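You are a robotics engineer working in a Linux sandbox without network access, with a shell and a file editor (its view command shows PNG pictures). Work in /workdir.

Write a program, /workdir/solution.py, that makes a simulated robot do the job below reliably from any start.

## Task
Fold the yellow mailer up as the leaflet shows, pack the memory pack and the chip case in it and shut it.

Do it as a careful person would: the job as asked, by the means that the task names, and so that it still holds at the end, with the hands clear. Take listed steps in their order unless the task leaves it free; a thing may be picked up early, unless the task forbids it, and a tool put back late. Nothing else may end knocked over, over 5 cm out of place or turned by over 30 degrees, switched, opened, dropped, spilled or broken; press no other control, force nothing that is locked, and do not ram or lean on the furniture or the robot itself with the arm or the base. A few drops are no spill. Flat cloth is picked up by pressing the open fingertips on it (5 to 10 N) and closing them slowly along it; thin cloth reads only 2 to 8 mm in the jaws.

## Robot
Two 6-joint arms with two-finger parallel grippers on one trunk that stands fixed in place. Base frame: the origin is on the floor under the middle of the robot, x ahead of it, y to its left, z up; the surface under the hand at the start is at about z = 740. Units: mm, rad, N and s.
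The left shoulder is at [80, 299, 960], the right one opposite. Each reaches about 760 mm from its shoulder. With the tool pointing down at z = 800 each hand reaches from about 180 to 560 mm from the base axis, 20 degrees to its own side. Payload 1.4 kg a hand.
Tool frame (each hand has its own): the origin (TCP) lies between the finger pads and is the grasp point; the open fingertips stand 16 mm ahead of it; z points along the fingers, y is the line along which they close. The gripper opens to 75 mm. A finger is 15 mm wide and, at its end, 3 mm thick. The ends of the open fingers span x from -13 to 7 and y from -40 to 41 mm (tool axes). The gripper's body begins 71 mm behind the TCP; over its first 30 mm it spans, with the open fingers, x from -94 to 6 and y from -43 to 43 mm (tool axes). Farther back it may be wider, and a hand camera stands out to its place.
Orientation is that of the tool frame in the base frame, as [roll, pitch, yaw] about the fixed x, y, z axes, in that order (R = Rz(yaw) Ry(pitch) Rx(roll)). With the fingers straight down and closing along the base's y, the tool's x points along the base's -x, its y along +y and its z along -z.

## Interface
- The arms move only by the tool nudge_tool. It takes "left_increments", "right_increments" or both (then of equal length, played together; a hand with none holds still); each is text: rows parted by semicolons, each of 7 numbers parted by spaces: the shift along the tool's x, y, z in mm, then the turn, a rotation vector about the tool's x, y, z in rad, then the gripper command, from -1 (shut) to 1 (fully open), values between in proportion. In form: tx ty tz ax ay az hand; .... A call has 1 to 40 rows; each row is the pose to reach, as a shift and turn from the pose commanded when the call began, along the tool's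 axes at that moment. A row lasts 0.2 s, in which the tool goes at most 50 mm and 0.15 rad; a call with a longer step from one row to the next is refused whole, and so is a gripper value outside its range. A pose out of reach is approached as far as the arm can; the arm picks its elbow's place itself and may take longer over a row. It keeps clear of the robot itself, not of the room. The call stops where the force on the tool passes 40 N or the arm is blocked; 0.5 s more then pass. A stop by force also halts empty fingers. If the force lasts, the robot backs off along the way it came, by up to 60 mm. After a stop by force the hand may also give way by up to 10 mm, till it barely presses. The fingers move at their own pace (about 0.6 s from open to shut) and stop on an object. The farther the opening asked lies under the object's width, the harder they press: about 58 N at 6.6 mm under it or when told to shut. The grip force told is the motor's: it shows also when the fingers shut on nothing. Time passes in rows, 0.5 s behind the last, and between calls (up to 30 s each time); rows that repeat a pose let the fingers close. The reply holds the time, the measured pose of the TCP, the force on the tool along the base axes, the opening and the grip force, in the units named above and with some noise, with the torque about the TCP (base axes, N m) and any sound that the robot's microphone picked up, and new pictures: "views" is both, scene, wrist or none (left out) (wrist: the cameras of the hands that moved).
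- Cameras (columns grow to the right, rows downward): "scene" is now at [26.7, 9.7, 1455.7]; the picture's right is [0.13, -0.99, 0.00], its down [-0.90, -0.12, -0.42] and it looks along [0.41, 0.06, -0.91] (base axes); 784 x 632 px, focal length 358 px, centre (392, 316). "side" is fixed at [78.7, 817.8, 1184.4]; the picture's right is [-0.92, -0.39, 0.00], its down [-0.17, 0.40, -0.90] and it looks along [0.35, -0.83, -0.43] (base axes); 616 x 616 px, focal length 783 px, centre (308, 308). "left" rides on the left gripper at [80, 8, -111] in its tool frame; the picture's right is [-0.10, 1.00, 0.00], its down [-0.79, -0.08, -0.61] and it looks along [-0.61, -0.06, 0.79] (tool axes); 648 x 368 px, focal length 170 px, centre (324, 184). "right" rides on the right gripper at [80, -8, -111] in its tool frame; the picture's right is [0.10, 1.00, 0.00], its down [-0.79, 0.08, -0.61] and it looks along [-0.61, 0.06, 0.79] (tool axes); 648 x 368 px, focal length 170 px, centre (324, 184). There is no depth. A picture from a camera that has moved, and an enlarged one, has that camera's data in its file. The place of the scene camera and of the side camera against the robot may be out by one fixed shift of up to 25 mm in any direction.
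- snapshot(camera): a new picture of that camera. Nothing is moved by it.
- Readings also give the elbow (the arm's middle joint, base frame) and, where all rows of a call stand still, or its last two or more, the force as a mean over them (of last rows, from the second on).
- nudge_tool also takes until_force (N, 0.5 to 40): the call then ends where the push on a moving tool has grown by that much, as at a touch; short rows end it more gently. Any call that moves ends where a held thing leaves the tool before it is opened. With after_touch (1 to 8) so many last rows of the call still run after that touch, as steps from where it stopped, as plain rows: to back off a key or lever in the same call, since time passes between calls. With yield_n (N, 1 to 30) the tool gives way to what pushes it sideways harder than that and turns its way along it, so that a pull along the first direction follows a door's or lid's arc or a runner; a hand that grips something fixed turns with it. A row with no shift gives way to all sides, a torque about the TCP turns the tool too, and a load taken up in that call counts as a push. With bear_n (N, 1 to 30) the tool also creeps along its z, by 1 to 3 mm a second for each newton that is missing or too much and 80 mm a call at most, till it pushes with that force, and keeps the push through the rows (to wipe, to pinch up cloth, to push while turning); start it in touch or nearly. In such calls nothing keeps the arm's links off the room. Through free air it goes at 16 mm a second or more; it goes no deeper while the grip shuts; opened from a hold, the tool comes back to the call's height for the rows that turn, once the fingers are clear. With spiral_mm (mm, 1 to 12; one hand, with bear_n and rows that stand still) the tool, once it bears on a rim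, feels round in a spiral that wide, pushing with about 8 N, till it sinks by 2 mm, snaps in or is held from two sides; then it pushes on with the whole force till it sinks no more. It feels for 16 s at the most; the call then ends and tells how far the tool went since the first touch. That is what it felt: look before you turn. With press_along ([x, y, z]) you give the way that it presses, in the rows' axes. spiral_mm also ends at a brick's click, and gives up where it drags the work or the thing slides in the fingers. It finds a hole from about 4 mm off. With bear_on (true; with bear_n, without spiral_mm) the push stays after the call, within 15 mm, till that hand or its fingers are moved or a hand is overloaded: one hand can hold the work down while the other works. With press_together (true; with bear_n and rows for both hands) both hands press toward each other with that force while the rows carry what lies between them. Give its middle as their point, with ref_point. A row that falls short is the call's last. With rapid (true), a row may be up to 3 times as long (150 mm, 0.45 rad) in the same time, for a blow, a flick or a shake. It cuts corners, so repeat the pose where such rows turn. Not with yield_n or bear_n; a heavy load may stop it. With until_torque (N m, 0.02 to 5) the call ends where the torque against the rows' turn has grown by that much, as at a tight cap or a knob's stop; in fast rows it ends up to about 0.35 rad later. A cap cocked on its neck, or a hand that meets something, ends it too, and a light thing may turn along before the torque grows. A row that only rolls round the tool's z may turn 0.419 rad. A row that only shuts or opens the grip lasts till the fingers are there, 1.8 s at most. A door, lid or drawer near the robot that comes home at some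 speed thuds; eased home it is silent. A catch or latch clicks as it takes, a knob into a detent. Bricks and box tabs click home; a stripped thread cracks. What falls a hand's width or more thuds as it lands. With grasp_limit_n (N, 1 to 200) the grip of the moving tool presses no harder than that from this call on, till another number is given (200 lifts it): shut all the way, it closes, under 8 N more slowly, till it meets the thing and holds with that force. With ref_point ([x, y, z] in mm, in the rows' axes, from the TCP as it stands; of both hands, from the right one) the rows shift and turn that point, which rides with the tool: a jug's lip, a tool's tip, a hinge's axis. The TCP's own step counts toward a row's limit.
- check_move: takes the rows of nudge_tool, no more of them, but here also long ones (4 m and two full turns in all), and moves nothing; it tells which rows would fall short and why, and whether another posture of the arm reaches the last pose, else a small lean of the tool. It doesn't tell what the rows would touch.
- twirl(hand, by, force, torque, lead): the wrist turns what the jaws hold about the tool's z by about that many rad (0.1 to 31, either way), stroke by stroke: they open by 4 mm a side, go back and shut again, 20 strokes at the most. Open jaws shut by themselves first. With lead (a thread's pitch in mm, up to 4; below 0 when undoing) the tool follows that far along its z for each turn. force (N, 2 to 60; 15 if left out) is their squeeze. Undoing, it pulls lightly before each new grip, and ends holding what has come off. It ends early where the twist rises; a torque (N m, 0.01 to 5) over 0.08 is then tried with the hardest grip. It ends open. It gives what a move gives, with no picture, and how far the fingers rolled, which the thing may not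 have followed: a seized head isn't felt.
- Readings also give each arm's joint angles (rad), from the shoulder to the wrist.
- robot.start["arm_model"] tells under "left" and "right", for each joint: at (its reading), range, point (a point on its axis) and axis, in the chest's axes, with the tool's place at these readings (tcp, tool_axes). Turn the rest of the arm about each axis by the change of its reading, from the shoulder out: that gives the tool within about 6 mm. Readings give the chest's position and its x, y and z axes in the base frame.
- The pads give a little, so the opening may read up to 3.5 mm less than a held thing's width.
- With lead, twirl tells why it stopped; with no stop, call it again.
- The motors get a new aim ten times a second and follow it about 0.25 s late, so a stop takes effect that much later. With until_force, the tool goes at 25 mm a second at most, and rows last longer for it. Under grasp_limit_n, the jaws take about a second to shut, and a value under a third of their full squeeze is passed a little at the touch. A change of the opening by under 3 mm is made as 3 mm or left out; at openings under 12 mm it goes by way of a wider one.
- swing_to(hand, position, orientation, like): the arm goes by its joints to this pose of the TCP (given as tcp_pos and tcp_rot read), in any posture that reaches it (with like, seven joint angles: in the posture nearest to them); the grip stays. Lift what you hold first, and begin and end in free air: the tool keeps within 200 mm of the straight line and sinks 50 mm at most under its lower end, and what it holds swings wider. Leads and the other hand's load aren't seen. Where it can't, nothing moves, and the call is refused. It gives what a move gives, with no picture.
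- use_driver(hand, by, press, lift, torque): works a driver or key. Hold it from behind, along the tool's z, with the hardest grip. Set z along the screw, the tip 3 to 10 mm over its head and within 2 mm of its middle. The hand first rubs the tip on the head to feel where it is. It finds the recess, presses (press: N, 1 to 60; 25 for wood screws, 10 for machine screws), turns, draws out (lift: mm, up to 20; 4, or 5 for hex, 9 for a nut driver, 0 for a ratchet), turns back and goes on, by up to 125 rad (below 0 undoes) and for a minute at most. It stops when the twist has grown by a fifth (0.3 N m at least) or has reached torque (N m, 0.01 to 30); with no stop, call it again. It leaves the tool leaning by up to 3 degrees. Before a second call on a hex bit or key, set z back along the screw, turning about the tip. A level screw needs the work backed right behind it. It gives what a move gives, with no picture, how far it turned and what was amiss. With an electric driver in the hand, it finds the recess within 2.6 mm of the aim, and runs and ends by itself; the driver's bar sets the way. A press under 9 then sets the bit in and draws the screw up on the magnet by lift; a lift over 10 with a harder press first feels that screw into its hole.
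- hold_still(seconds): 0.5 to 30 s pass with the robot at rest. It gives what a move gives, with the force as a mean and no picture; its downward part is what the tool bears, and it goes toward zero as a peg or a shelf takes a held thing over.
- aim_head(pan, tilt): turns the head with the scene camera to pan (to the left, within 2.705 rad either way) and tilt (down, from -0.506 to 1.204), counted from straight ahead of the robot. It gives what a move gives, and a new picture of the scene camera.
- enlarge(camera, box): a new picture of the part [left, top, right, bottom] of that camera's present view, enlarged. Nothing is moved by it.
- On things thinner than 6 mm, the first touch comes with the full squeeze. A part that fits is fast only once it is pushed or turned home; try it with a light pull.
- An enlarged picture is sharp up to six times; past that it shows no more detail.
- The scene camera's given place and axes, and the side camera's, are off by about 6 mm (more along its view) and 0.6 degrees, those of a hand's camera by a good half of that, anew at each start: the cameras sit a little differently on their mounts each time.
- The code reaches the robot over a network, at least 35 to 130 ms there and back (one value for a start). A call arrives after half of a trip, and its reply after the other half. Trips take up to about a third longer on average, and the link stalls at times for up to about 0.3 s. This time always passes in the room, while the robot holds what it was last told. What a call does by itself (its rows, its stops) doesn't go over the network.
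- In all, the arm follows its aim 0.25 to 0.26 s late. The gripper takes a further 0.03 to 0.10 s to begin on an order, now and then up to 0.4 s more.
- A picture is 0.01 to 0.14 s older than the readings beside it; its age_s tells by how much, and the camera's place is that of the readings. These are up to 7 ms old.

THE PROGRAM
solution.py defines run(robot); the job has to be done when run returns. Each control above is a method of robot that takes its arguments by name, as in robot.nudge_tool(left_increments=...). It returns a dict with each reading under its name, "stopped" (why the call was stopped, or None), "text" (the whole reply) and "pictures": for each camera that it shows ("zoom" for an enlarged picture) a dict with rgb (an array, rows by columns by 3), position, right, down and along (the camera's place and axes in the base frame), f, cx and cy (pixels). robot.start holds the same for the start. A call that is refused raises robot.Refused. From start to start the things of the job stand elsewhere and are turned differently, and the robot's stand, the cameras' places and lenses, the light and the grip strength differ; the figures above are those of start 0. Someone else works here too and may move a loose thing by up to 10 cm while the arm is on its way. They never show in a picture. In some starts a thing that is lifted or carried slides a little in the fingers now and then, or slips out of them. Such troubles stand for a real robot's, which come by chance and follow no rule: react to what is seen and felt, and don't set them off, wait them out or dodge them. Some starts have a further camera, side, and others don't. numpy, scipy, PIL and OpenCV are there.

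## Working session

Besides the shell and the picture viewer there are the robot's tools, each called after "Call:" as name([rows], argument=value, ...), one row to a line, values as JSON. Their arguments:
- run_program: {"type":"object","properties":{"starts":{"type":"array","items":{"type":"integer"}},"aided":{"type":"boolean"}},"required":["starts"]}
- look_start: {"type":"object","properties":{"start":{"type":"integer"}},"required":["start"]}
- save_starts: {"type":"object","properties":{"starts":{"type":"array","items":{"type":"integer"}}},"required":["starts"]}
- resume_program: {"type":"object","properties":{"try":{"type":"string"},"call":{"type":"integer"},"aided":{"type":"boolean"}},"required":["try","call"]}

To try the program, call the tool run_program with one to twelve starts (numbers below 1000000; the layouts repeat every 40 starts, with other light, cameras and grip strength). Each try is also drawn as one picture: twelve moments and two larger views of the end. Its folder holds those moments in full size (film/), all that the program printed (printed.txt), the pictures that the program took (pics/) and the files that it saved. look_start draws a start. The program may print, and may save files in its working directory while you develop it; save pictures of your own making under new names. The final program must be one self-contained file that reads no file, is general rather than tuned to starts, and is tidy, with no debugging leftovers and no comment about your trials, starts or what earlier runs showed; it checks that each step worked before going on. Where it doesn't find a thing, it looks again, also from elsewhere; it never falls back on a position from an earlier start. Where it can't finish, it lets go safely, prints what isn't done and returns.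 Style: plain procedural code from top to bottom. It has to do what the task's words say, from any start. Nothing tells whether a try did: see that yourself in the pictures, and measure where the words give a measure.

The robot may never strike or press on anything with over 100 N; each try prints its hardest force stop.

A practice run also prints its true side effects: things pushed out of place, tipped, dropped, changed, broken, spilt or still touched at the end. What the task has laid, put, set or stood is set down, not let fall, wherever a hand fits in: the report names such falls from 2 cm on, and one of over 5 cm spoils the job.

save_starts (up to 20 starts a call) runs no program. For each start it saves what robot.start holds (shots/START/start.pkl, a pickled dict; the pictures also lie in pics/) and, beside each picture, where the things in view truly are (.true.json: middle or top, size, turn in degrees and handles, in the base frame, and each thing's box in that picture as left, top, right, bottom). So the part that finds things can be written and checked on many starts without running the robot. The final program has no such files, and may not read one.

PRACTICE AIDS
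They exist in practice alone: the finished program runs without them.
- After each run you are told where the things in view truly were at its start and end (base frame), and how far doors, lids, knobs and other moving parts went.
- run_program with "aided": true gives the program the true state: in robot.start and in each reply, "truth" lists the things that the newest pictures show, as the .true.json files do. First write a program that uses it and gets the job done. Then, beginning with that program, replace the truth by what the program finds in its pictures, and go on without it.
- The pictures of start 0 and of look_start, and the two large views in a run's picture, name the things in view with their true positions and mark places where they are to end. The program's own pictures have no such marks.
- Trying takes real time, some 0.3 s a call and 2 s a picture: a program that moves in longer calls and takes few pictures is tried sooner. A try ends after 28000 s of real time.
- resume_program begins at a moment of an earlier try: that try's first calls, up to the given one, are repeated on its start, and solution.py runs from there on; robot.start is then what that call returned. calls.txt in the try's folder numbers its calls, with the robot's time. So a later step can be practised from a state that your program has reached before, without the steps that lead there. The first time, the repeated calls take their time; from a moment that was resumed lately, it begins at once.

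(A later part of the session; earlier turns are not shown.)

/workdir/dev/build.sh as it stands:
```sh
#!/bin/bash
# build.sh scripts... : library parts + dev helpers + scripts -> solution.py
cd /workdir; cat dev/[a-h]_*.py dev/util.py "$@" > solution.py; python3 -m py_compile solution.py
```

```bash
cd /workdir; cat src/f_steps.py
```

```text
# ---------------------------------------------------------------- moving the mailer

FAR_LIMIT = 612    # the leaflet stands behind this
FLAP_SPOTS = [(u, 0, 1.4) for u in (-185, -150, 150, 185)]
BLANK_SPOTS = FLAP_SPOTS + [(u, v, 1.4) for u, v in both_halves(
    [(55, -80), (120, 0), (50, 0), (55, 81), (50, 135), (50, 185), (35, 235)])]


def ease(hand, T):
    """How far (rad) the arm stays from its limits at this pose; below zero where it cannot get there."""
    arm = arms[hand]
    q = joints_for(arm, T)
    if q is None or (T @ arm["mount"])[0, 3] < 200:    # nearer, the camera would meet the robot's base plate
        return -1
    return min(*(q - arm["range"][:, 0]), *(arm["range"][:, 1] - q), q[2] - 0.3)


def drag_pose(hand, point):
    """A hand with shut fingers on this point, leaning the more toward its shoulder the farther out that is."""
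    way = np.array([80, -300 * SIDE[hand], point[2]]) - point
    lean = np.interp(np.linalg.norm(way), [310, 400, 520], [0, 10, 28])
    toward = np.degrees(np.arctan2(way[1], way[0])) + 25 * SIDE[hand]
    return pose(point, leaning(lean, toward, -SIDE[hand] * np.interp(point[0], [250, 380], [100, 170])))


def drag_spots(goal, spots):
    """The spots for the left and the right hand from which the blank is best dragged to this goal, or None."""
    tracks = np.array([carry(blend(world["box"], goal, t), spots) for t in (0, 0.5, 1)])
    usable = {hand: [i for i in range(len(spots)) if tracks[:, i, 0].min() > world["near limit"]
                     and all(ease(hand, drag_pose(hand, point)) > 0.35 for point in tracks[::2, i])] for hand in HANDS}
    pairs = []
    for i in usable["left"]:
        for j in usable["right"]:
            xs, apart = tracks[:, [i, j], 0], tracks[:, i, 1] - tracks[:, j, 1]
            room = np.min(apart - np.interp(xs, [250, 380], [150, 88]).sum(1))
            if room > 0:
                pairs.append((min(room, 80) - 0.4 * np.abs(xs - 400).max(), i, j))
    return dict(zip(HANDS, (spots[i] for i in max(pairs)[1:]))) if pairs else None


def drag(target):
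    """Press the blank with a finger of each hand and slide it toward a pose, as far as one stroke goes."""
    start = world["box"]
    spots = BLANK_SPOTS if max(world["folds"]["front"], world["folds"]["back"]) < 12 else FLAP_SPOTS
    for share in (1, 0.7, 0.5, 0.35, 0.2):
        goal = blend(start, target, share)
        if share < 1:
            goal[0, 3] -= max(0, carry(goal, BLANK_POINTS)[:, 0].max() - FAR_LIMIT)
        chosen = drag_spots(goal, spots) if close(start, goal, 170, 46) else None
        if chosen:
            break
    else:
        raise Trouble("the mailer lies out of reach")
    ways, press = {}, np.r_[-12 * UP, 0, 0, 0]
    for hand, spot in chosen.items():
        track = [carry(blend(start, goal, t), spot) for t in (0, 0.1, 0.55, 1)]
        ways[hand] = [Stance(drag_pose(hand, track[0]), press, 0)]
        for a, b in zip(track, track[1:]):
            ways[hand].append(Stance(drag_pose(hand, b), press + np.r_[7 * (b - a) / (np.linalg.norm(b - a) + 0.1), 0, 0, 0], 0))
    swing({hand: moved(hand, ways[hand][0], (0, 0, 70))[0] for hand in HANDS})
    move({hand: moved(hand, ways[hand][0], (0, 0, 14)) for hand in HANDS})
    move({hand: moved(hand, ways[hand][0], (0, 0, 0)) + ways[hand][:1] for hand in HANDS}, 30)
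    move({hand: ways[hand][1:] for hand in HANDS}, 50)
    follow({hand: ways[hand][-1:] * 3 for hand in HANDS})
    relax(*HANDS)
    move({hand: moved(hand, aim(hand), (0, 0, 0), (0, 0, 70)) for hand in HANDS})
    rest(*HANDS)


def front_pinch(hand, jaws, force=0):
    angle = world["folds"]["front"]
    axes = spin(np.radians(90 - angle) * U) @ leaning(50, 0, 0)
    return stance(hand, 44 * U + FRONT_CREASE + 45 * ray(-V, angle), axes, -force * UP, jaws)


def hold_front(hand):
    """Take the mailer by its front wall, slide it to where it is folded and hold it down there."""
    approach(hand, drawn_back(front_pinch(hand, 36), 42), (115, 0, 40), (0, 0, 0))
    settle(hand)
    go(hand, [front_pinch(hand, 36)], 60)
    grip(hand, 0)
    if arms[hand]["gap"] < 0.5:
        raise Trouble("the front wall was missed")
    world["box"] = WORK
    follow({hand: [front_pinch(hand, 0, 0.5)]})
    drop_trim(hand)


def let_go_front(hand):
    go(hand, [aim(hand)], 60)
    grip(hand, 26)
    go(hand, [drawn_back(aim(hand), 42)])
    leave(hand, (115, 0, 40))


def bring_back():
    """Put the mailer back where it is folded."""
    def room(hand):
        pinch = front_pinch(hand, 0)
        return min(ease(hand, step.pose) for step in moved(hand, drawn_back(pinch, 42), (0, 0, 0), (115, 0, 40)))

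    if world["folds"]["back"] < 60:
        drag(WORK)
    else:
        hand = max(HANDS, key=room)
        hold_front(hand)
        let_go_front(hand)


# ---------------------------------------------------------------- front and back wall

def pin(hand, point, axes, force, *shifts):
    """Hold the card down on the table with shut fingers."""
    down = stance(hand, point, axes, -force * UP)
    approach(hand, down, *shifts, (0, 0, 9))
    go(hand, moved(hand, down, (0, 0, 0)) + [down], 30)


def pin_flap(hand):
    pin(hand, [140, -12, 1.4], leaning(28, 0, -90), 18, (20, 0, 70))


def lift_floor():
    """With the back wall pinned, tip the floor up by a finger pad pressed against the front edge."""
    def pinning(*push):
        return stance("left", [-6, 94, 1.4], leaning(28, 45, -36), push)

    def pad(point, push):
        return stance("right", point + 24 * U - 1.4 * UP, leaning(5, -90, 0), push, jaws=60, finger=1)

    def edge(angle, inward, upward):
        push = -inward * (ray(-V, angle + min(4, angle / 3.75)) + 0.04 * U) + upward * ray(-V, angle + 90)
        return pad(BACK_CREASE + 161.8 * ray(-V, angle), push)

    down = dict(left=pinning(0, 0, -16), right=pad(-117 * V, -3 * UP))
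    swing({hand: moved(hand, down[hand], (0, 0, 60))[0] for hand in HANDS})
    move({hand: moved(hand, down[hand], (0, 0, 9)) for hand in HANDS})
    move({hand: moved(hand, down[hand], (0, 0, 0)) + [down[hand]] for hand in HANDS}, 30)
    move(dict(left=[pinning(0, -4, -16)], right=[edge(0, 10, -3)]), 30)
    go("right", [edge(0, 10, 0), edge(5, 10, 0.8), edge(10, 10, 1.6), edge(15, 10, 2.2), edge(25, 10, 2.2),
                 edge(35, 9, 2), edge(45, 8, 1.8)], 70)
    back = [edge(35, 5, 1), edge(25, 2, 0), edge(22, 0, 0)]
    move(dict(left=[down["left"]], right=back + moved("right", back[-1], (0, -15, 0))), 70)


def start_walls():
    """Break the creases of the front and the back wall, and set the mailer down square to the robot."""
    def pinch(floor, wall, along=38, push=(0, 0, 0), lever=(0, 0, 0), jaws=0):
        point = 45 * U + BACK_CREASE + 103 * ray(-V, floor) + along * ray(-V, wall)
        return stance("right", point, leaning(90 - wall, -90, 0), push, jaws, lever=lever)

    lift_floor()
    go("right", moved("right", pinch(16, 38, jaws=OPEN), (0, -25, 35), (0, -25, -5), (0, 0, 0)))
    grip("right", 0)
    if arms["right"]["gap"] < 0.5:
        raise Trouble("the front wall was missed")
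    go("right", [pinch(floor, wall, push=2.1 * ray(-V, floor + 90))
                 for floor, wall in ((30, 40), (45, 46), (60, 54), (76, 68), (88, 80))], 60)
    wait(2)
    go("right", [pinch(76, 72, push=2.1 * ray(-V, 166)), pinch(62, 64, push=2.1 * ray(-V, 152)), pinch(52, 60)], 60)
    go("left", moved("left", aim("left"), (0, 0, 0), (15, 0, 25), (110, 10, 110)))
    go("right", [pinch(floor, wall, push=-2.9 * UP, lever=-103 * ray(-V, floor) - 38 * ray(-V, wall))
                 for floor, wall in ((40, 62), (28, 66), (16, 74), (8, 80), (1, 90))], 60)
    rest("left")
    start, way = world["box"], []
    for share in (0.25, 0.5, 0.75, 1):
        world["box"] = blend(start, WORK, share)
        way.append(pinch(1, 90))
    go("right", way + [pinch(0, 90, push=-UP), pinch(0, 75), pinch(0, 58, push=-UP)], 80)
    grip("right", 40)
    go("right", [pinch(0, 58, along=80, jaws=40)])
    leave("right", (120, 0, 30))


def overfold_back(hand):
    """Lift the lid by the tuck flap's edge and push the back wall far past upright, so that it springs back to it."""
    def behind(angle, u, along, off, lean=45, toward=12, force=0):
        point = u * U + BACK_CREASE + along * ray(V, angle) + off * ray(V, angle - 90)
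        return stance(hand, point, leaning(lean, toward, -90), force * ray(V, angle + 90))

    now = max(42, world["folds"]["back"] + 2)
    approach(hand, behind(now, 150, 172, 32, 62, -15), (30, -70, 30), (0, 0, 0))
    go(hand, [behind(now, 58, 172, 32, 62, -15)], 80)
    push = [(55, 58, 172, 20, 62, -15, 1), (70, 56, 168, 15, 60, -10, 1.1), (85, 52, 152, 9, 54, 3, 1.2),
            (100, 44, 125, 7, 48, 10, 1.5), (115, 40, 76, 6, 42, 12, 2.2), (128, 34, 43, 5, 32, 12, 3.6)]
    go(hand, [behind(*step) for step in push if step[0] > now], 60)
    go(hand, [behind(138, 30, 44, 4.5, 24, force=6), behind(150, 30, 45, 4.5, 22, force=16)], 40)
    wait(5)
    go(hand, [behind(138, 30, 48, 5, 24, force=3), behind(125, 36, 60, 7, 35), behind(112, 40, 85, 8), behind(100, 40, 105, 8),
              behind(84, 50, 112, 10, toward=0), behind(84, 160, 112, 10, toward=-5)], 60)
    leave(hand, (50, -100, 20))


def front_wall_stance(hand, angle, u, force=0):
    point = u * U + FRONT_CREASE + np.interp(angle, [120, 150], [48, 52]) * ray(-V, angle) + 4.5 * ray(-V, angle - 90)
    return stance(hand, point, leaning(20, -10, 0), force * ray(-V, angle + 90))


def overfold_front(hand):
    """Push the front wall far past upright, so that it springs back to upright."""
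    now = world["folds"]["front"]
    approach(hand, front_wall_stance(hand, now - 16, 22), (130, 0, 90), (0, 0, 60), (0, 0, 0))
    push = [(55, 0), (75, 1), (90, 2), (105, 3), (120, 3.5), (135, 4), (150, 16)]
    go(hand, [front_wall_stance(hand, angle, 22, force) for angle, force in push if angle > now], 60)
    wait(4)
    go(hand, [front_wall_stance(hand, angle, 22, force) for angle, force in ((135, 2), (120, 0), (100, 0), (80, 0), (68, 0))], 60)
    leave(hand, (0, 0, 50), (150, 0, 70))


def raise_walls():
    pin_flap("left")
    if world["folds"]["back"] < 74:
        overfold_back("right")
    if world["folds"]["front"] < 74:
        overfold_front("right")
    leave("left", (20, 0, 70))


def square_walls(hand):
    """Push the front and the back wall fully upright, where the friction of their creases keeps them."""
    def behind(angle, force=0):
        point = 76 * U + BACK_CREASE + 32 * ray(V, angle) + 6 * ray(V, angle - 90)
        return stance(hand, point, leaning(58, 8, -90), force * ray(V, angle + 90))

    pin_flap(OTHER[hand])
    approach(hand, behind(48), (100, -50, 60), (55, 0, 10), (0, 0, 0))
    go(hand, [behind(60), behind(75, 0.7), behind(90, 1.2), behind(95, 1.5), behind(95, 1.5)], 60)
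    go(hand, [behind(75)] + moved(hand, behind(70), (60, 0, 10), (70, -90, 70)))
    go(hand, moved(hand, front_wall_stance(hand, 48, 55), (0, 0, 45), (0, 0, 0)))
    go(hand, [front_wall_stance(hand, angle, 55, force)
              for angle, force in ((60, 0), (75, 0.4), (90, 0.9), (95, 1.2), (95, 1.2), (70, 0))], 60)
    leave(hand, (0, 0, 45), (130, 20, 60))
    leave(OTHER[hand], (20, 0, 70))


# ---------------------------------------------------------------- ears

def ear_stance(hand, wall, angle, height, axes, force, off):
    """A finger behind an ear of the front or back wall that is folded by this angle."""
    way, rise = dict(front=-V, back=V)[wall], min(80, world["folds"][wall])
    c, s = np.cos(np.radians(angle)), np.sin(np.radians(angle))
    along, normal = c * U + s * ray(way, rise + 90), c * ray(way, rise + 90) - s * U
    point = 87.5 * U + 51.5 * way + height * ray(way, rise) + 34 * along - off * normal
    return stance(hand, point, axes, force * normal)


def fold_front_ear(hand):
    def ear(angle, force=0, off=6):
        toward = np.interp(angle, [0, 60, 120], [-28, -12, 0])
        return ear_stance(hand, "front", angle, 18, leaning(46, toward, toward / 2), force, off)

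    before = ear(-7, off=18)
    approach(hand, before, (30, 0, 70), (0, 0, 15))
    go(hand, moved(hand, before, (0, 0, 5)) + [ear(angle, 1.1) for angle in (*range(0, 151, 15), 160)], 60)
    wait(3)
    go(hand, [ear(angle) for angle in (140, 120, 100, 82)], 80)
    leave(hand, (50, 0, 20), (90, 0, 70))


def fold_back_ear(hand):
    """The first stroke comes from behind the ear, the second from the front of the wall."""
    def first(angle, force=0, off=6):
        return ear_stance(hand, "back", angle, 22, leaning(55, np.interp(angle, [30, 100], [0, -20]), -95), force, off)

    def second(angle, force=0, off=6):
        axes = leaning(np.interp(angle, [110, 160], [46, 38]), np.interp(angle, [110, 160], [-32, -50]), -18)
        return ear_stance(hand, "back", angle, 22, axes, force, off)

    approach(hand, first(-15, off=26), (70, -60, 60), (45, 0, 10), (0, 0, 0))
    go(hand, [first(angle, 1.1) for angle in range(0, 106, 15)], 60)
    go(hand, [first(80), first(50)] + moved(hand, first(50), (45, -10, 10))
       + moved(hand, second(40, off=12), (45, -10, 10), (0, 0, 0)))
    go(hand, [second(angle, 1) for angle in (*range(60, 151, 15), 160)], 60)
    wait(3)
    go(hand, [second(angle) for angle in (140, 120, 100, 82)], 80)
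    leave(hand, (50, 0, 20), (90, -20, 70))


def fold_ears(hand):
    pin_flap(OTHER[hand])
    if world["folds"][hand + " front ear"] < 78:
        fold_front_ear(hand)
    if world["folds"][hand + " back ear"] < 78:
        fold_back_ear(hand)
    leave(OTHER[hand], (20, 0, 70))


# ---------------------------------------------------------------- side walls

def lift_flaps():
    """Squeeze the ends of the two side flaps toward each other and take them up, so that they stay off the table."""
    def edge(hand, angle, inward, upward):
        push = -inward * ray(U, angle + min(4, angle / 3.75)) + upward * ray(U, angle + 90)
        point = SIDE_CREASE + 125 * ray(U, angle) - 1.4 * UP
        return stance(hand, point, leaning(8 + angle / 5, 0, -90), push, jaws=50, finger=-1)

    down = {hand: stance(hand, [225, 0, -1.4], leaning(8, 0, -90), -3 * UP, jaws=50, finger=-1) for hand in HANDS}
    swing({hand: moved(hand, down[hand], (0, 0, 60))[0] for hand in HANDS})
    move({hand: moved(hand, down[hand], (0, 0, 10)) for hand in HANDS})
    move({hand: moved(hand, down[hand], (0, 0, 0)) + [down[hand], edge(hand, 0, 6, -3)] for hand in HANDS}, 30)
    steps = [(0, 6, 0), (5, 6, 0.4), (10, 6, 0.8), (15, 6, 1.2), (25, 5.5, 1.5), (38, 4.5, 1.5)]
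    move({hand: [edge(hand, *step) for step in steps] for hand in HANDS}, 70)
    move({hand: [edge(hand, 28, 3, 0.5), edge(hand, 18, 1, 0)]
          + moved(hand, edge(hand, 15, 0, 0), (0, 0, 0), (20, 0, 0), (30, 0, 50)) for hand in HANDS}, 70)
    rest(*HANDS)


def roll_wall(hand):
    """Raise a side flap, roll its inner wall over the ears and stroke it down till its tab is in the slot."""
    def under(angle, force=0):
        point = SIDE_CREASE + 108 * ray(U, angle) + 5 * ray(U, angle - 90) - 12 * V
        axes = leaning(np.interp(angle, [10, 90], [52, 38]), np.interp(angle, [10, 90], [-5, -36]), -100)
        return stance(hand, point, axes, force * ray(U, angle + 90))

    def over(angle, along, force, jaws, down=0):
        off = np.interp(angle, [90, 130, 240], [8, 5, 4])
        point = np.array([87.5, -14, 59]) + along * ray(U, angle) + off * ray(U, angle - 90)
        axes = leaning(np.interp(angle, [90, 170], [38, 32]), np.interp(angle, [90, 135, 180], [-40, -70, -88]),
                       np.interp(angle, [90, 200], [-100, -90]))
        return stance(hand, point, axes, force * ray(U, angle + 90) - down * UP, jaws, finger=1)

    def outside(angle, tilt, jaws, force=0, down=0):
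        point = SIDE_CREASE + 44 * ray(U, angle) + 3 * ray(U, angle - 90) - 14 * V
        axes = leaning(np.interp(tilt, [0, 20, 45], [32, 35, 48]), np.interp(tilt, [0, 20, 45], [-88, -58, -25]), -92)
        return stance(hand, point, axes, force * ray(U, angle + 90) - down * UP, jaws, finger=-1)

    def astride(height, jaws, down=0):
        return stance(hand, [87.4, -5, height], leaning(31, -90, -90), -down * UP, jaws)

    folds = world["folds"]
    pin(OTHER[hand], [36, -13, 1.4], leaning(29, -44, -53), 13, (170, -30, 130), (30, -15, 110), (10, -5, 60))
    if folds[hand + " top"] + folds[hand + " inner"] < 65:
        approach(hand, under(6), (55, 0, 50), (35, 0, 6))
        go(hand, [under(8)] + [under(angle, 1.5) for angle in (20, 35, 50, 65, 80)], 60)
        follow({hand: [over(100, 42, 1.5, 0), over(120, 42, 2.6, 14), over(140, 40, 3.2, 32), over(160, 37, 4, 52),
                       over(180, 33, 4.5, 56), over(200, 31, 4.5, 52, 1), over(220, 32, 4, 44, 2)]})
    else:
        # A wall that has sprung open is set upright by one finger, and its inner wall brought down by the other.
        approach(hand, outside(50, 45, OPEN), (90, 0, 50), (30, 0, 5))
        go(hand, [outside(50, 45, OPEN), outside(70, 45, OPEN, 1.5), outside(90, 45, OPEN, 2.5)], 60)
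        follow({hand: [outside(90, 32, 58, 2.5), outside(90, 20, 46, 1.5, 2), outside(90, 10, 42, 0, 3.5),
                       over(220, 32, 4, 44, 2)]})
    drop_trim(hand)
    clicks = world["clicks"]
    for squeeze in (3, 2, 3):
        go(hand, [astride(20, arms[hand]["jaws"] - 4)], 50)
        grip(hand, 10.5)
        grip(hand, 0, force=squeeze)
        go(hand, [astride(17, 0, 6), astride(10, 0, 12), astride(9, 0)], 20)
        if world["clicks"] > clicks:
            break
        grip(hand, 20)
    grip(hand, 35)
    leave(hand, (0, -10, 75), (120, -10, 90))
    leave(OTHER[hand], (5, 0, 30), (15, -10, 80), (200, -30, 130))


def press_wall(hand):
    """Press a rolled side wall down by its top till it clicks."""
    def top(force):
        return stance(hand, [84.5, -10, 61], leaning(0, 0, -8), -force * UP)

    approach(hand, top(0), (90, 0, 50), (0, 0, 25), (0, 0, 8))
    settle(hand)
    go(hand, [top(0), top(22), top(22)], 30)
    leave(hand, (0, 0, 20), (120, 0, 60))


# ---------------------------------------------------------------- packing

def grasp_on(item, lean):
    """The pose of the fingertips in the frame of an item that they hold."""
    return pose([item["along"], 0, 3 + 0.08 * abs(lean)], leaning(lean, 0, 0))


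def raised(T, height, jaws):
    return Stance(pose(height * UP) @ T, NO_PUSH, jaws)


def best_grasp(item, where, leans):
    """The item's frame and the grasp on it that suit the arm best; None if there are none."""
    options = [(where @ twist([0, 0, 0, 0, 0, flip]), grasp_on(item, lean), abs(lean))
               for flip in (0, np.pi) for lean in leans]
    scores = [min(0.5, *(ease(item["hand"], pose(height * UP) @ frame @ grasp) for height in (0, 85))) - lean / 1000
              for frame, grasp, lean in options]
    return options[np.argmax(scores)][:2] if max(scores) > 0.1 else None


def pick_up(name, where, leans):
    """Take an item by its sides and lift it a little; gives the grasp."""
    item = ITEMS[name]
    hand = item["hand"]
    for _ in range(4):
        choice = best_grasp(item, where, leans)
        if choice is None:
            raise Trouble("the %s lies out of reach" % name)
        frame, grasp = choice
        swing({hand: raised(frame @ grasp, 70, OPEN)})
        go(hand, [raised(frame @ grasp, 35, OPEN)])
        where = see_item_from(hand, name, 60)
        if where is not None and np.linalg.norm(where[:3, 3] - frame[:3, 3]) < 15:
            break
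        leave(hand, (0, 0, 35))
        where = find_item(name)
    else:
        raise Trouble("the %s does not lie still" % name)
    T = nearest_turn(where, frame) @ grasp
    go(hand, [raised(T, 20, OPEN)])
    settle(hand)
    go(hand, [raised(T, 0, OPEN)], 40)
    grip(hand, 0, force=30)
    go(hand, [raised(T, 18, 0)], 60)
    check_hold(name)
    return grasp


def nearest_turn(where, like):
    """Of an item's two frames, the one that is turned most like another."""
    return where if where[:3, 0] @ like[:3, 0] > 0 else where @ twist([0, 0, 0, 0, 0, np.pi])


def check_hold(name):
    item = ITEMS[name]
    if abs(arms[item["hand"]]["gap"] - item["size"][1] + 1.5) > 5:
        raise Trouble("the %s is not in the hand" % name)


def set_down(name, T):
    hand = ITEMS[name]["hand"]
    settle(hand)
    go(hand, [raised(T, 0, 0), Stance(T, np.r_[-1.5 * UP, 0, 0, 0], 0)], 20)
    go(hand, [raised(T, 0, 0)])
    grip(hand, ITEMS[name]["size"][1] + 8)


def in_the_way(name, where, margin=0):
    """Whether an item lies where the blank will pass or the hands will work."""
    length, width, _ = ITEMS[name]["size"]
    corners = carry(where, [(x * length / 2, y * width / 2, 0) for x in (-1, 0, 1) for y in (-1, 1)])
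    swept = np.vstack([carry(blend(world["box"], ASKEW, t), BLANK_POINTS) for t in np.linspace(0, 1, 6)])
    nearest = np.linalg.norm(corners[:, None, :2] - swept[:, :2], axis=2).min()
    return np.abs(corners[:, 1]).min() < 265 + margin or (world["folds"]["back"] < 20 and nearest < 12 + margin)


def park(name, where):
    """Put an item where it is out of the way and easy to take."""
    hand = ITEMS[name]["hand"]
    for y in (370, 410, 450, 480):
        spot = flat_pose(410, -y * SIDE[hand], 180, height=0)
        if not in_the_way(name, spot, 12):
            break
    grasp = pick_up(name, where, (0, 15, -15, 30, -30))
    go(hand, [raised(spot @ grasp, 18, 0), raised(spot @ grasp, 7, 0)])
    check_hold(name)
    set_down(name, spot @ grasp)
    leave(hand, (0, 0, 70))


def pack(name):
    """Put an item in its place in the mailer; the hand leans forward to clear the lid."""
    item = ITEMS[name]
    hand = item["hand"]
    where = find_item(name)
    if best_grasp(item, where, [item["lean"]]) is None:
        park(name, where)
        where = find_item(name)
    grasp = pick_up(name, where, [item["lean"]])
    tilt = np.radians(item["tilt"])
    place = pose(item["place"] + item["size"][1] / 2 * np.sin(tilt) * UP,
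                 spin(tilt * U) @ spin(np.radians(item["turn"]) * UP))
    end = Stance(world["box"] @ place @ grasp, NO_PUSH, 0)
    rim = 66 - item["place"][2]
    go(hand, moved(hand, aim(hand), (0, 0, 30)))
    swing({hand: moved(hand, end, (190, -20, rim))[0]})
    go(hand, moved(hand, end, (0, -20, rim)))
    check_hold(name)
    settle(hand)
    go(hand, moved(hand, end, (0, -16, rim - 28), (0, -3, 7)), 80)
    set_down(name, end.pose)
    leave(hand, (0, -3, 12), (0, -16, 45), (0, -20, 70), (220, -40, 100))


# ---------------------------------------------------------------- wings, tuck flap and lid

LID_CREASE = np.array([0, 51.5, 59.1])


def fold_wing(hand):
    """Pinch a wing of the lid and turn it forward, then push it on far inward with the outer finger."""
    def wing(angle, jaws=0, finger=0, force=0):
        turn = min(angle, 88)
        inward = bearing(-angle - 90)
        point = LID_CREASE + [79.2, 0, 61] + 38 * bearing(-angle) - abs(finger) * (1.4 + (angle - turn) / 17) * inward
        return stance(hand, point, leaning(40, -turn, -turn), force * inward, jaws, finger)

    now = max(0, world["folds"][hand + " wing"])
    hold_front(OTHER[hand])
    go(OTHER[hand], [front_pinch(OTHER[hand], 0, 7)], 40)
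    approach(hand, drawn_back(wing(now, 44), 40), (90, -30, 10), (0, 0, 0))
    go(hand, [wing(now, 44)], 60)
    grip(hand, 0)
    if arms[hand]["gap"] < 0.5:
        raise Trouble("the wing was missed")
    go(hand, [wing(angle) for angle in range(13, 89, 15) if angle > now], 80)
    wait(1)
    go(hand, [wing(88, 24, -1, 1.5)], 20)
    go(hand, [wing(angle, 24, -1, force) for angle, force in ((102, 1.8), (120, 2.2), (137, 2.7), (152, 3.2))], 40)
    wait(4)
    go(hand, [wing(angle, 24, -1) for angle in (135, 115, 95, 80)] + [drawn_back(wing(80, 24, -1), 45)], 80)
    leave(hand, (100, 0, 0))
    let_go_front(OTHER[hand])


def fold_tuck(hand):
    """Pinch the tuck flap and bend it forward."""
    def pinch(lid, angle, along=33, force=0, jaws=0):
        point = LID_CREASE + 99.8 * ray(-V, 90 - lid) + along * ray(-V, 90 - angle) + 25 * U
        return stance(hand, point, spin(np.radians(angle) * U) @ leaning(22, 0, 0), force * (0.1 * V - 0.9 * UP), jaws)

    lid = world["folds"]["back"] + world["folds"]["lid"] - 90
    now = max(0, lid + world["folds"]["tuck"])
    approach(hand, pinch(lid, now, jaws=60), (170, -20, 0), (110, 0, 0), (0, 0, 0))
    settle(hand)
    grip(hand, 0)
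    if arms[hand]["gap"] < 0.5:
        raise Trouble("the tuck flap was missed")
    go(hand, [pinch(8, angle, force=5) for angle in (max(now, 10), 25, 45, 65, 80) if angle >= now], 60)
    wait(3)
    go(hand, [pinch(8, 66, force=3), pinch(8, 50)], 60)
    grip(hand, 40)
    go(hand, [pinch(8, 50, 75, jaws=40)])
    leave(hand, (130, -10, 0))


def shut_lid(hand):
    """With open jaws astride the tuck crease, bend the flap in, bring the lid down and press it home."""
    def astride(lid, tuck, along, forward, down, jaws=None, tilt=0):
        ridge = LID_CREASE + 99.8 * ray(-V, 90 - lid) + 1.4 / np.cos(np.radians(tuck / 2)) * ray(-V, 180 - lid - tuck / 2)
        slope, bend = np.radians([lid - tilt, lid - tilt + tuck])
        jaws = jaws or along * np.cos(bend) * (np.tan(bend) - np.tan(slope))
        point = ridge + along * ray(-V, 90 - lid - tuck) + 15 * U + jaws / 2 * ray(V, tilt) + 1.5 * ray(-V, 90 - tilt)
        return stance(hand, point, spin(np.radians(tilt) * U) @ leaning(22, 0, 0), forward * V - down * UP, jaws)

    def on_lid(lid, force, tilt=0):
        point = LID_CREASE + 70 * ray(-V, 90 - lid) + 1.4 * ray(V, lid) + 15 * U - 21 * ray(V, tilt) + 1.5 * ray(-V, 90 - tilt)
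        return stance(hand, point, spin(np.radians(tilt) * U) @ leaning(22, 0, 0), -force * ray(V, lid), 42)

    approach(hand, astride(5, 42, 33, 0, 0, 38), (130, -10, 10), (30, -10, 25), (0, 0, 10))
    follow({hand: [astride(6, 50, 33, 0.3, 1, 38), astride(9, 65, 33, 1, 3, 38), astride(12, 85, 33, 2, 4.5, 38),
                   astride(14, 102, 33, 2.3, 5, 38), astride(16, 117, 33, 1.5, 4.5), astride(16, 117, 33, 1.5, 4.5)]})
    wait(4)
    drop_trim(hand)
    follow({hand: [astride(lid, 116, 29, 0, down, tilt=lid - 30)
                   for lid, down in ((31, 5), (40, 4.5), (49, 4), (57, 4), (64, 4), (69, 4))]})
    go(hand, [on_lid(69, 2.5, 25), on_lid(70, 2.5, 10), on_lid(80, 4)], 50)
    drop_trim(hand)
    go(hand, [on_lid(90, 8)], 40)
    wait(6)
    leave(hand, (20, 0, 50), (150, 0, 80))
```

```bash
cd /workdir; cat src/g_run.py; cat t/hook.py; cat t/build.sh
```

```text
# ---------------------------------------------------------------- the job

def withdraw():
    """Let go of whatever the hands hold or touch and bring them back to rest."""
    relax(*HANDS)
    for hand, arm in arms.items():
        go(hand, [aim(hand)])
        if arm["gap"] > 0.5:
            grip(hand, min(OPEN, arm["gap"] + 25))
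    for hand in sorted(HANDS, key=lambda hand: -tip(hand)[2, 3]):
        here = aim(hand)
        height = here.pose[2, 3] - TABLE_Z
        if abs(here.pose[1, 3]) < 330 or height < 120:
            clear = drawn_back(here, 60)
            for way in ([clear] + moved(hand, clear, (0, 0, max(0, 70 - height)), (130, 0, max(0, 70 - height))), [clear]):
                try:
                    go(hand, way, 80)
                    break
                except Trouble:
                    relax(hand)
        rest(hand)


def carefully(step, *handled):
    """Do a step, which handles these creases, and look at the outcome."""
    renew_commands()
    try:
        step()
    except Trouble as trouble:
        print("While trying to %s: %s." % (world["doing"], trouble))
        withdraw()
    look(*handled)


def is_astray():
    folds = world["folds"]
    return folds["front"] > 35 and folds["lid"] < 20 and not close(world["box"], WORK, 10 if folds["back"] > 60 else 18, 4)


def attempt(what, step, done, handled=(), tries=3):
    """Repeat a step till it is seen to be done."""
    world["doing"] = what
    for _ in range(tries):
        if is_astray():
            carefully(bring_back)
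        carefully(step, *handled)
        if done():
            return
    raise Trouble("it did not work in %d tries" % tries)


def folded(least, *names):
    return lambda: all(world["folds"][name] >= least for name in names)


def flap_end_height(hand):
    return carry(panel_poses(world["folds"])[hand + " inner"], [213 * SIDE[hand], 0, 0])[2]


def is_askew():
    return close(world["box"], ASKEW, 14, 5) and carry(world["box"], BLANK_POINTS)[:, 0].max() < FAR_LIMIT


def slide_blank():
    if not is_askew():
        attempt("slide the mailer to the middle", lambda: drag(ASKEW), is_askew, tries=9)


def get_ready():
    """Find the blank, calibrate the arms on it and bring it to where it is first folded."""
    world["doing"] = "find the mailer and calibrate the arms"
    rest(*HANDS)
    renew_commands()
    find_blank()
    sight_from(VIEWS[:4])
    centre_world()
    # Pressing is safe where the blank shows that there is table.
    world["near limit"] = np.clip(carry(world["box"], BLANK_POINTS)[:, 0].min() + 55, 240, 325)
    for name in ITEMS:
        if in_the_way(name, find_item(name)):
            attempt("put the %s aside" % name, lambda: park(name, find_item(name)),
                    lambda: not in_the_way(name, find_item(name)))
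    slide_blank()
    renew_commands()
    sight_from(VIEWS[4:] + VIEWS[:2])
    touch_blank()
    look()


def is_rolled(hand):
    folds = world["folds"]
    return folds[hand + " outer"] > 80 and folds[hand + " top"] + folds[hand + " inner"] > 145


def fold_tray():
    walls = ["front", "back"]
    ears = {hand: [hand + " front ear", hand + " back ear"] for hand in HANDS}
    flaps = {hand: [hand + " outer", hand + " top", hand + " inner"] for hand in HANDS}
    attempt("lift the front and the back wall", start_walls, folded(25, *walls), walls)
    attempt("raise the front and the back wall", raise_walls, folded(72, *walls), walls + ears["left"] + ears["right"])
    for hand in ("right", "left"):
        attempt("fold in the %s ears" % hand, lambda: fold_ears(hand), folded(76, *ears[hand]), walls + ears[hand])
    attempt("set the front and the back wall upright", lambda: square_walls("left"), folded(79, *walls), walls)
    attempt("lift the side flaps", lift_flaps, lambda: min(map(flap_end_height, HANDS)) > 12, flaps["left"] + flaps["right"])
    for hand in HANDS:
        attempt("roll the %s side wall" % hand, lambda: roll_wall(hand), lambda: is_rolled(hand), walls + flaps[hand])
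        attempt("press the %s side wall home" % hand, lambda: (press_wall if is_rolled(hand) else roll_wall)(hand),
                lambda: is_rolled(hand), flaps[hand])


def fill_and_shut():
    for name in ITEMS:
        attempt("pack the %s" % name, lambda: pack(name), lambda: is_packed(name), tries=4)
    for hand in ("right", "left"):
        attempt("fold the %s wing" % hand, lambda: fold_wing(hand), folded(78, hand + " wing"), ["lid", hand + " wing"])
    attempt("fold the tuck flap", lambda: fold_tuck("right"), folded(12, "tuck"), ["lid", "tuck"])
    attempt("shut the lid", lambda: shut_lid("right"), folded(82, "lid"), ["lid", "tuck"], tries=1)


def run(robot):
    set_up_arms(robot)
    try:
        get_ready()
        fold_tray()
        fill_and_shut()
    except (Trouble, robot.Refused) as trouble:
        print("Not done: could not %s, nor what comes after it: %s." % (world["doing"], trouble))
        withdraw()
        return
    print("The mailer is folded, packed and shut.")


# ================= dev only =================
import pickle,sys,os,time,traceback
np.set_printoptions(precision=1,suppress=True,linewidth=220)
TN={'front':'front wall','back':'back wall','lid':'lid','tuck':'tuck flap'}
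for _h in HANDS: TN.update({_h+' front ear':_h+' front ear',_h+' back ear':_h+' back ear',_h+' wing':_h+' lid wing',_h+' outer':_h+' outer wall',_h+' top':_h+' wall top',_h+' inner':_h+' inner wall'})
CFG=dict(peek=False,resume=None,script=None)
class Spy:
    def __init__(s,r,n=0): s.r=r;s.n=n;s.start=r.start;s.Refused=r.Refused;s.last=None;s.truth={};s.clock=0;s.log=open('log.txt','w')
    def __getattr__(s,k):
        f=getattr(s.r,k)
        def g(**kw):
            o=f(**kw);s.n+=1;s.last=o;s.clock=o.get('clock',s.clock)
            for t in o.get('truth',[]): s.truth[t['name'].replace('yellow mailer','').strip()]=t
            if 'pictures' in o and o['pictures'] and 'truth' in o: world.setdefault('true folds',dict.fromkeys(PANELS,0)).update({n:s.truth[t]['now'] for n,t in TN.items() if t in s.truth and any(x['name'].endswith('mailer '+t) for x in o['truth'])})
            if k in('nudge_tool','hold_still'):
                s.move=o
                ex=[l[:150] for l in o['text'].split('\n') if 'stops so far' not in l and not l.startswith(('clock','left_','right_','left joints','right joints','chest','head'))]
                if ex: print('   call',s.n,[f.name for f in traceback.extract_stack()[-9:-2] if f.name not in('send','play','move','go','run','attempt','carefully','<lambda>','w')][-2:],ex)
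            return o
        return g
def ab(n): return ''.join(w[0] for w in n.split()) if ' ' in n else n[:2]
def fstr(f): return ' '.join('%s=%.0f'%(ab(n),v) for n,v in f.items() if abs(v)>1.5)
def true_box(T):
    P={'front wall':(0,-51.5),'back wall':(0,51.5),'left outer wall':(-90.8,0),'right outer wall':(90.8,0)}
    a=[P[n] for n in P if n in T]+[(0,0)];b=[T[n]['pivot'][:2] for n in P if n in T]+[T['']['centre'][:2]];y=T['']['yaw']
    for h in HANDS:
        if h+' inner wall' in T and abs(T[h+' outer wall']['now'] if h+' outer wall' in T else T[h+' inner wall']['pivot'][2]-741)<3: a.append((156.5*SIDE[h],0));b.append(T[h+' inner wall']['pivot'][:2])
    f=least_squares(lambda x:np.r_[(carry(flat_pose(*x),np.c_[a,np.zeros(len(a))])[:,:2]-b).ravel(),(x[2]-y)*1.],[*b[-1],y])
    return flat_pose(*f.x)
_print=print
def print(*a,**k):
    if 'robot' in world: _print(*a,file=world['robot'].log,flush=True)
    if str(a[0]).startswith(('While','Not done','The mailer','calls')): _print(*a)
_rest=rest
def rest(*hands):
    if CFG['peek'] and world['robot'].n>100 and len(world.get('true camera',[])): snapshot('scene')
    _rest(*hands)
def t2w(): return world['camera']@inverse(world['true camera'])
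def flatten(T,h=CARD/2): return flat_pose(*T[:2,3],yaw_of(T),h)
def true_state():
    T=world['robot'].truth;f=world['true folds']
    for h in HANDS:
        t=T.get(h+' wall top')
        if t and h+' outer wall' not in T: f[h+' outer']=float(np.degrees(np.arctan2(t['pivot'][2]-741.4,SIDE[h]*carry(inverse(true_box(T)),t['pivot'])[0]-90.8)))
    return flatten(t2w()@true_box(T)),dict(f),T['']['tilt'] if '' in T else 0
def true_item(name):
    t=world['robot'].truth.get(name)
    if t is None: return None
    return t2w()@twist([*t['centre'][:2],t['centre'][2]-ITEMS[name]['size'][2]/2,0,0,np.radians(t['yaw'])])
def record(kind,pic,**k):
    R=world['robot'];pickle.dump(dict(kind=kind,pic={a:b for a,b in pic.items() if a!='rgb'},png=cv2.imencode('.png',pic['rgb'])[1],doing=world.get('doing'),truth=dict(R.truth),t2w=t2w() if 'true camera' in world else None,camera=world['camera'],**k),open('rec_%03d.pkl'%R.n,'wb'))
def save():
    R=world['robot'];w={k:v for k,v in world.items() if k not in('robot','last zoom','last snap')}
    pickle.dump((arms,w,R.n),open('ck_%03d.pkl'%R.n,'wb'))
def load(robot,path):
    if not isinstance(path,str):
        def off(p):
            d,c=p.split('/');t={int(l.split()[0]):float(l.split()[1]) for l in open('/workdir/runs/%s/calls.txt'%d) if l[0].isdigit()}
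            a=pickle.load(open('/workdir/runs/'+p,'rb'))[0]
            return sum(np.abs(np.array(robot.start[h+'_joint angles'])[JOINTS]-a[h]['q']).sum() for h in HANDS) if 'left_joint angles' in robot.start else abs(t[int(c[3:6])]-robot.start['clock'])
        path=min(path,key=off);_print('resumed',path)
    a,w,n=pickle.load(open('/workdir/runs/'+path,'rb'));arms.update(a);world['packed']={};world.update(w);world['robot']=Spy(robot,n)
_find_blank=find_blank
def find_blank():
    _find_blank();R=world['robot']
    if R.truth: world['true camera']=true_box(R.truth)@inverse(world['box'])@world['camera']
    print('blank',world['box'][:2,3],'%.0f'%yaw_of(world['box']),'t2w',t2w()[:2,3] if R.truth else '')
_zoom_on=zoom_on
def zoom_on(*a):
    world['robot'].truth={};world['last zoom']=_zoom_on(*a);return world['last zoom']
_snapshot=snapshot
def snapshot(c):
    world['robot'].truth={};world['last snap']=_snapshot(c);return world['last snap']
def model_corners(folds): return np.vstack([carry(M,np.c_[PANELS[n][3],np.zeros(len(PANELS[n][3]))]) for n,M in panel_poses(folds).items()])
def ZOOM(p=(0,0,50),s=150):
    z=zoom_on(inverse(world['camera'])@world['box'],np.array(p)+s*np.vstack([np.eye(3),-np.eye(3)]),0)
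    if world['robot'].truth:
        B,f,t=true_state();print('   Z%d'%world['robot'].n,(inverse(world['box'])@B)[:2,3],'%.1f'%yaw_of(inverse(world['box'])@B),'tilt',t,fstr({n:v for n,v in f.items() if abs(v-world['folds'][n])>2 and(not CFG.get('only') or any(k in n for k in CFG['only']))}))
_look=look
def look(*h):
    R=world['robot'];prev=world['box'],dict(world['folds'])
    try: _look(*h)
    except Trouble: record('lost',world['last zoom'],prev=prev,handled=h,packed=world['packed']);raise
    B,f=world['box'],world['folds'];tb=tf=None;ex=''
    if '' in R.truth and 'true camera' in world:
        tb,tf,tilt=true_state();d=inverse(tb)@B;seen=[n for n in TN if TN[n] in R.truth]
        ex=' ERR '+('%.0f,%.0f,%.1f '%(*d[:2,3],yaw_of(d)) if not close(tb,B,2.6,1) else '')+' '.join('%s:%.0f'%(ab(n),tf[n]) for n in seen if abs(tf[n]-f[n])>(4 if n in('front','back','lid') else 20 if n.endswith(('top','inner')) else 10))+(' TILT%d'%tilt if tilt else '')
    record('look',world['last zoom'],prev=prev,box=tb,folds=tf,handled=h,packed=dict(world['packed']),seen=(B,dict(f)));save()
    d=inverse(prev[0])@B
    print('L%d %ds [%s]'%(R.n,R.clock,world.get('doing')),B[:2,3],'%.1f'%yaw_of(B),'moved',d[:2,3],'%.1f'%yaw_of(d),fstr(f),ex if len(ex)>5 else '',flush=True)
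_see_item=see_item;_match_item=match_item
def match_item(*a):
    o=_match_item(*a);world['contrast']=o[0];return o
def see_item(name,p,cam,middle,reach):
    T=_see_item(name,p,cam,middle,reach);W=true_item(name) if 'true camera' in world else None
    record('item',p,name=name,hand=reach not in(300,45),cam=cam,where=W,box=world['box'],middle=middle,reach=reach,seen=T)
    print('  item' if reach!=45 or T is None else '  packed',name,reach,'c%.2f'%world['contrast'],*([] if T is None else [(T if reach!=45 else inverse(world['box'])@T)[:2,3],'%.0f'%yaw_of(T)]),*([] if T is None or W is None else ['err',(T-W)[:2,3]]))
    return T
_check_hold=check_hold
def check_hold(name):
    h=ITEMS[name]['hand']
    if 'truth' in world['robot'].start:
        p=snapshot(h);T=true_item(name);record('hold',p,name=name,hand=h,cam=tip(h)@arms[h]['mount'],tip=tip(h),mount=arms[h]['mount'],where=T,gap=arms[h]['gap'])
        print('  hold',name,arms[h]['gap'],None if T is None else (inverse(tip(h))@T)[:3,3],'tilt',world['robot'].truth.get(name,{}).get('tilt'))
    _check_hold(name)
def report(*hs):
    for h in hs:
        a=arms[h];B=inverse(world['box']);m=world['robot'].move
        print('   ',h,'goal',(B@tip_at(a,a['goal']))[:3,3],'is',(B@tip(h))[:3,3],'F',B[:3,:3]@m[h+'_contact_force'],'gap',a['gap'],m[h+'_finger_force'])
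_run=run;_set_up_arms=set_up_arms
def run(robot):
    if CFG['resume']:
        load(robot,CFG['resume']);CFG['script']()
    else: _run(Spy(robot))
    print('calls',world['robot'].n,'clock',world['robot'].clock,'clicks',world['clicks'])
_play=play
def play(paths,repeats=1,**o):
    _play(paths,repeats,**o)
    if CFG.get('trace'):
        fr=[f for f in traceback.extract_stack() if f.name not in('play','move','go','follow','swing','grip','pin','approach','leave','rest','settle','w','_go')][-1]
        if CFG['trace'] is not True and fr.name not in CFG['trace'] and not CFG['resume']: return
        print('T%d %s:%d'%(world['robot'].n,fr.name,fr.lineno));report(*paths)
        if CFG['trace'] is True or fr.name in CFG['trace']:
            ZOOM(*CFG.get('zoom',((0,0,50),150)))
            if CFG.get('side') and 'side' in world['robot'].start['pictures']: world['robot'].enlarge(camera='side',box=CFG['side'])
_go=go
def go(hand,way,speed=120):
    if CFG.get('split') and traceback.extract_stack()[-2].name in CFG['split']:
        for w in way: _go(hand,[w],speed)
    else: _go(hand,way,speed)
#!/bin/bash
# build.sh [extra files]: src parts (+ dev hook etc.) -> solution.py
cd /workdir; cat src/[a-z]_*.py "$@" > solution.py; python3 -m py_compile solution.py
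```

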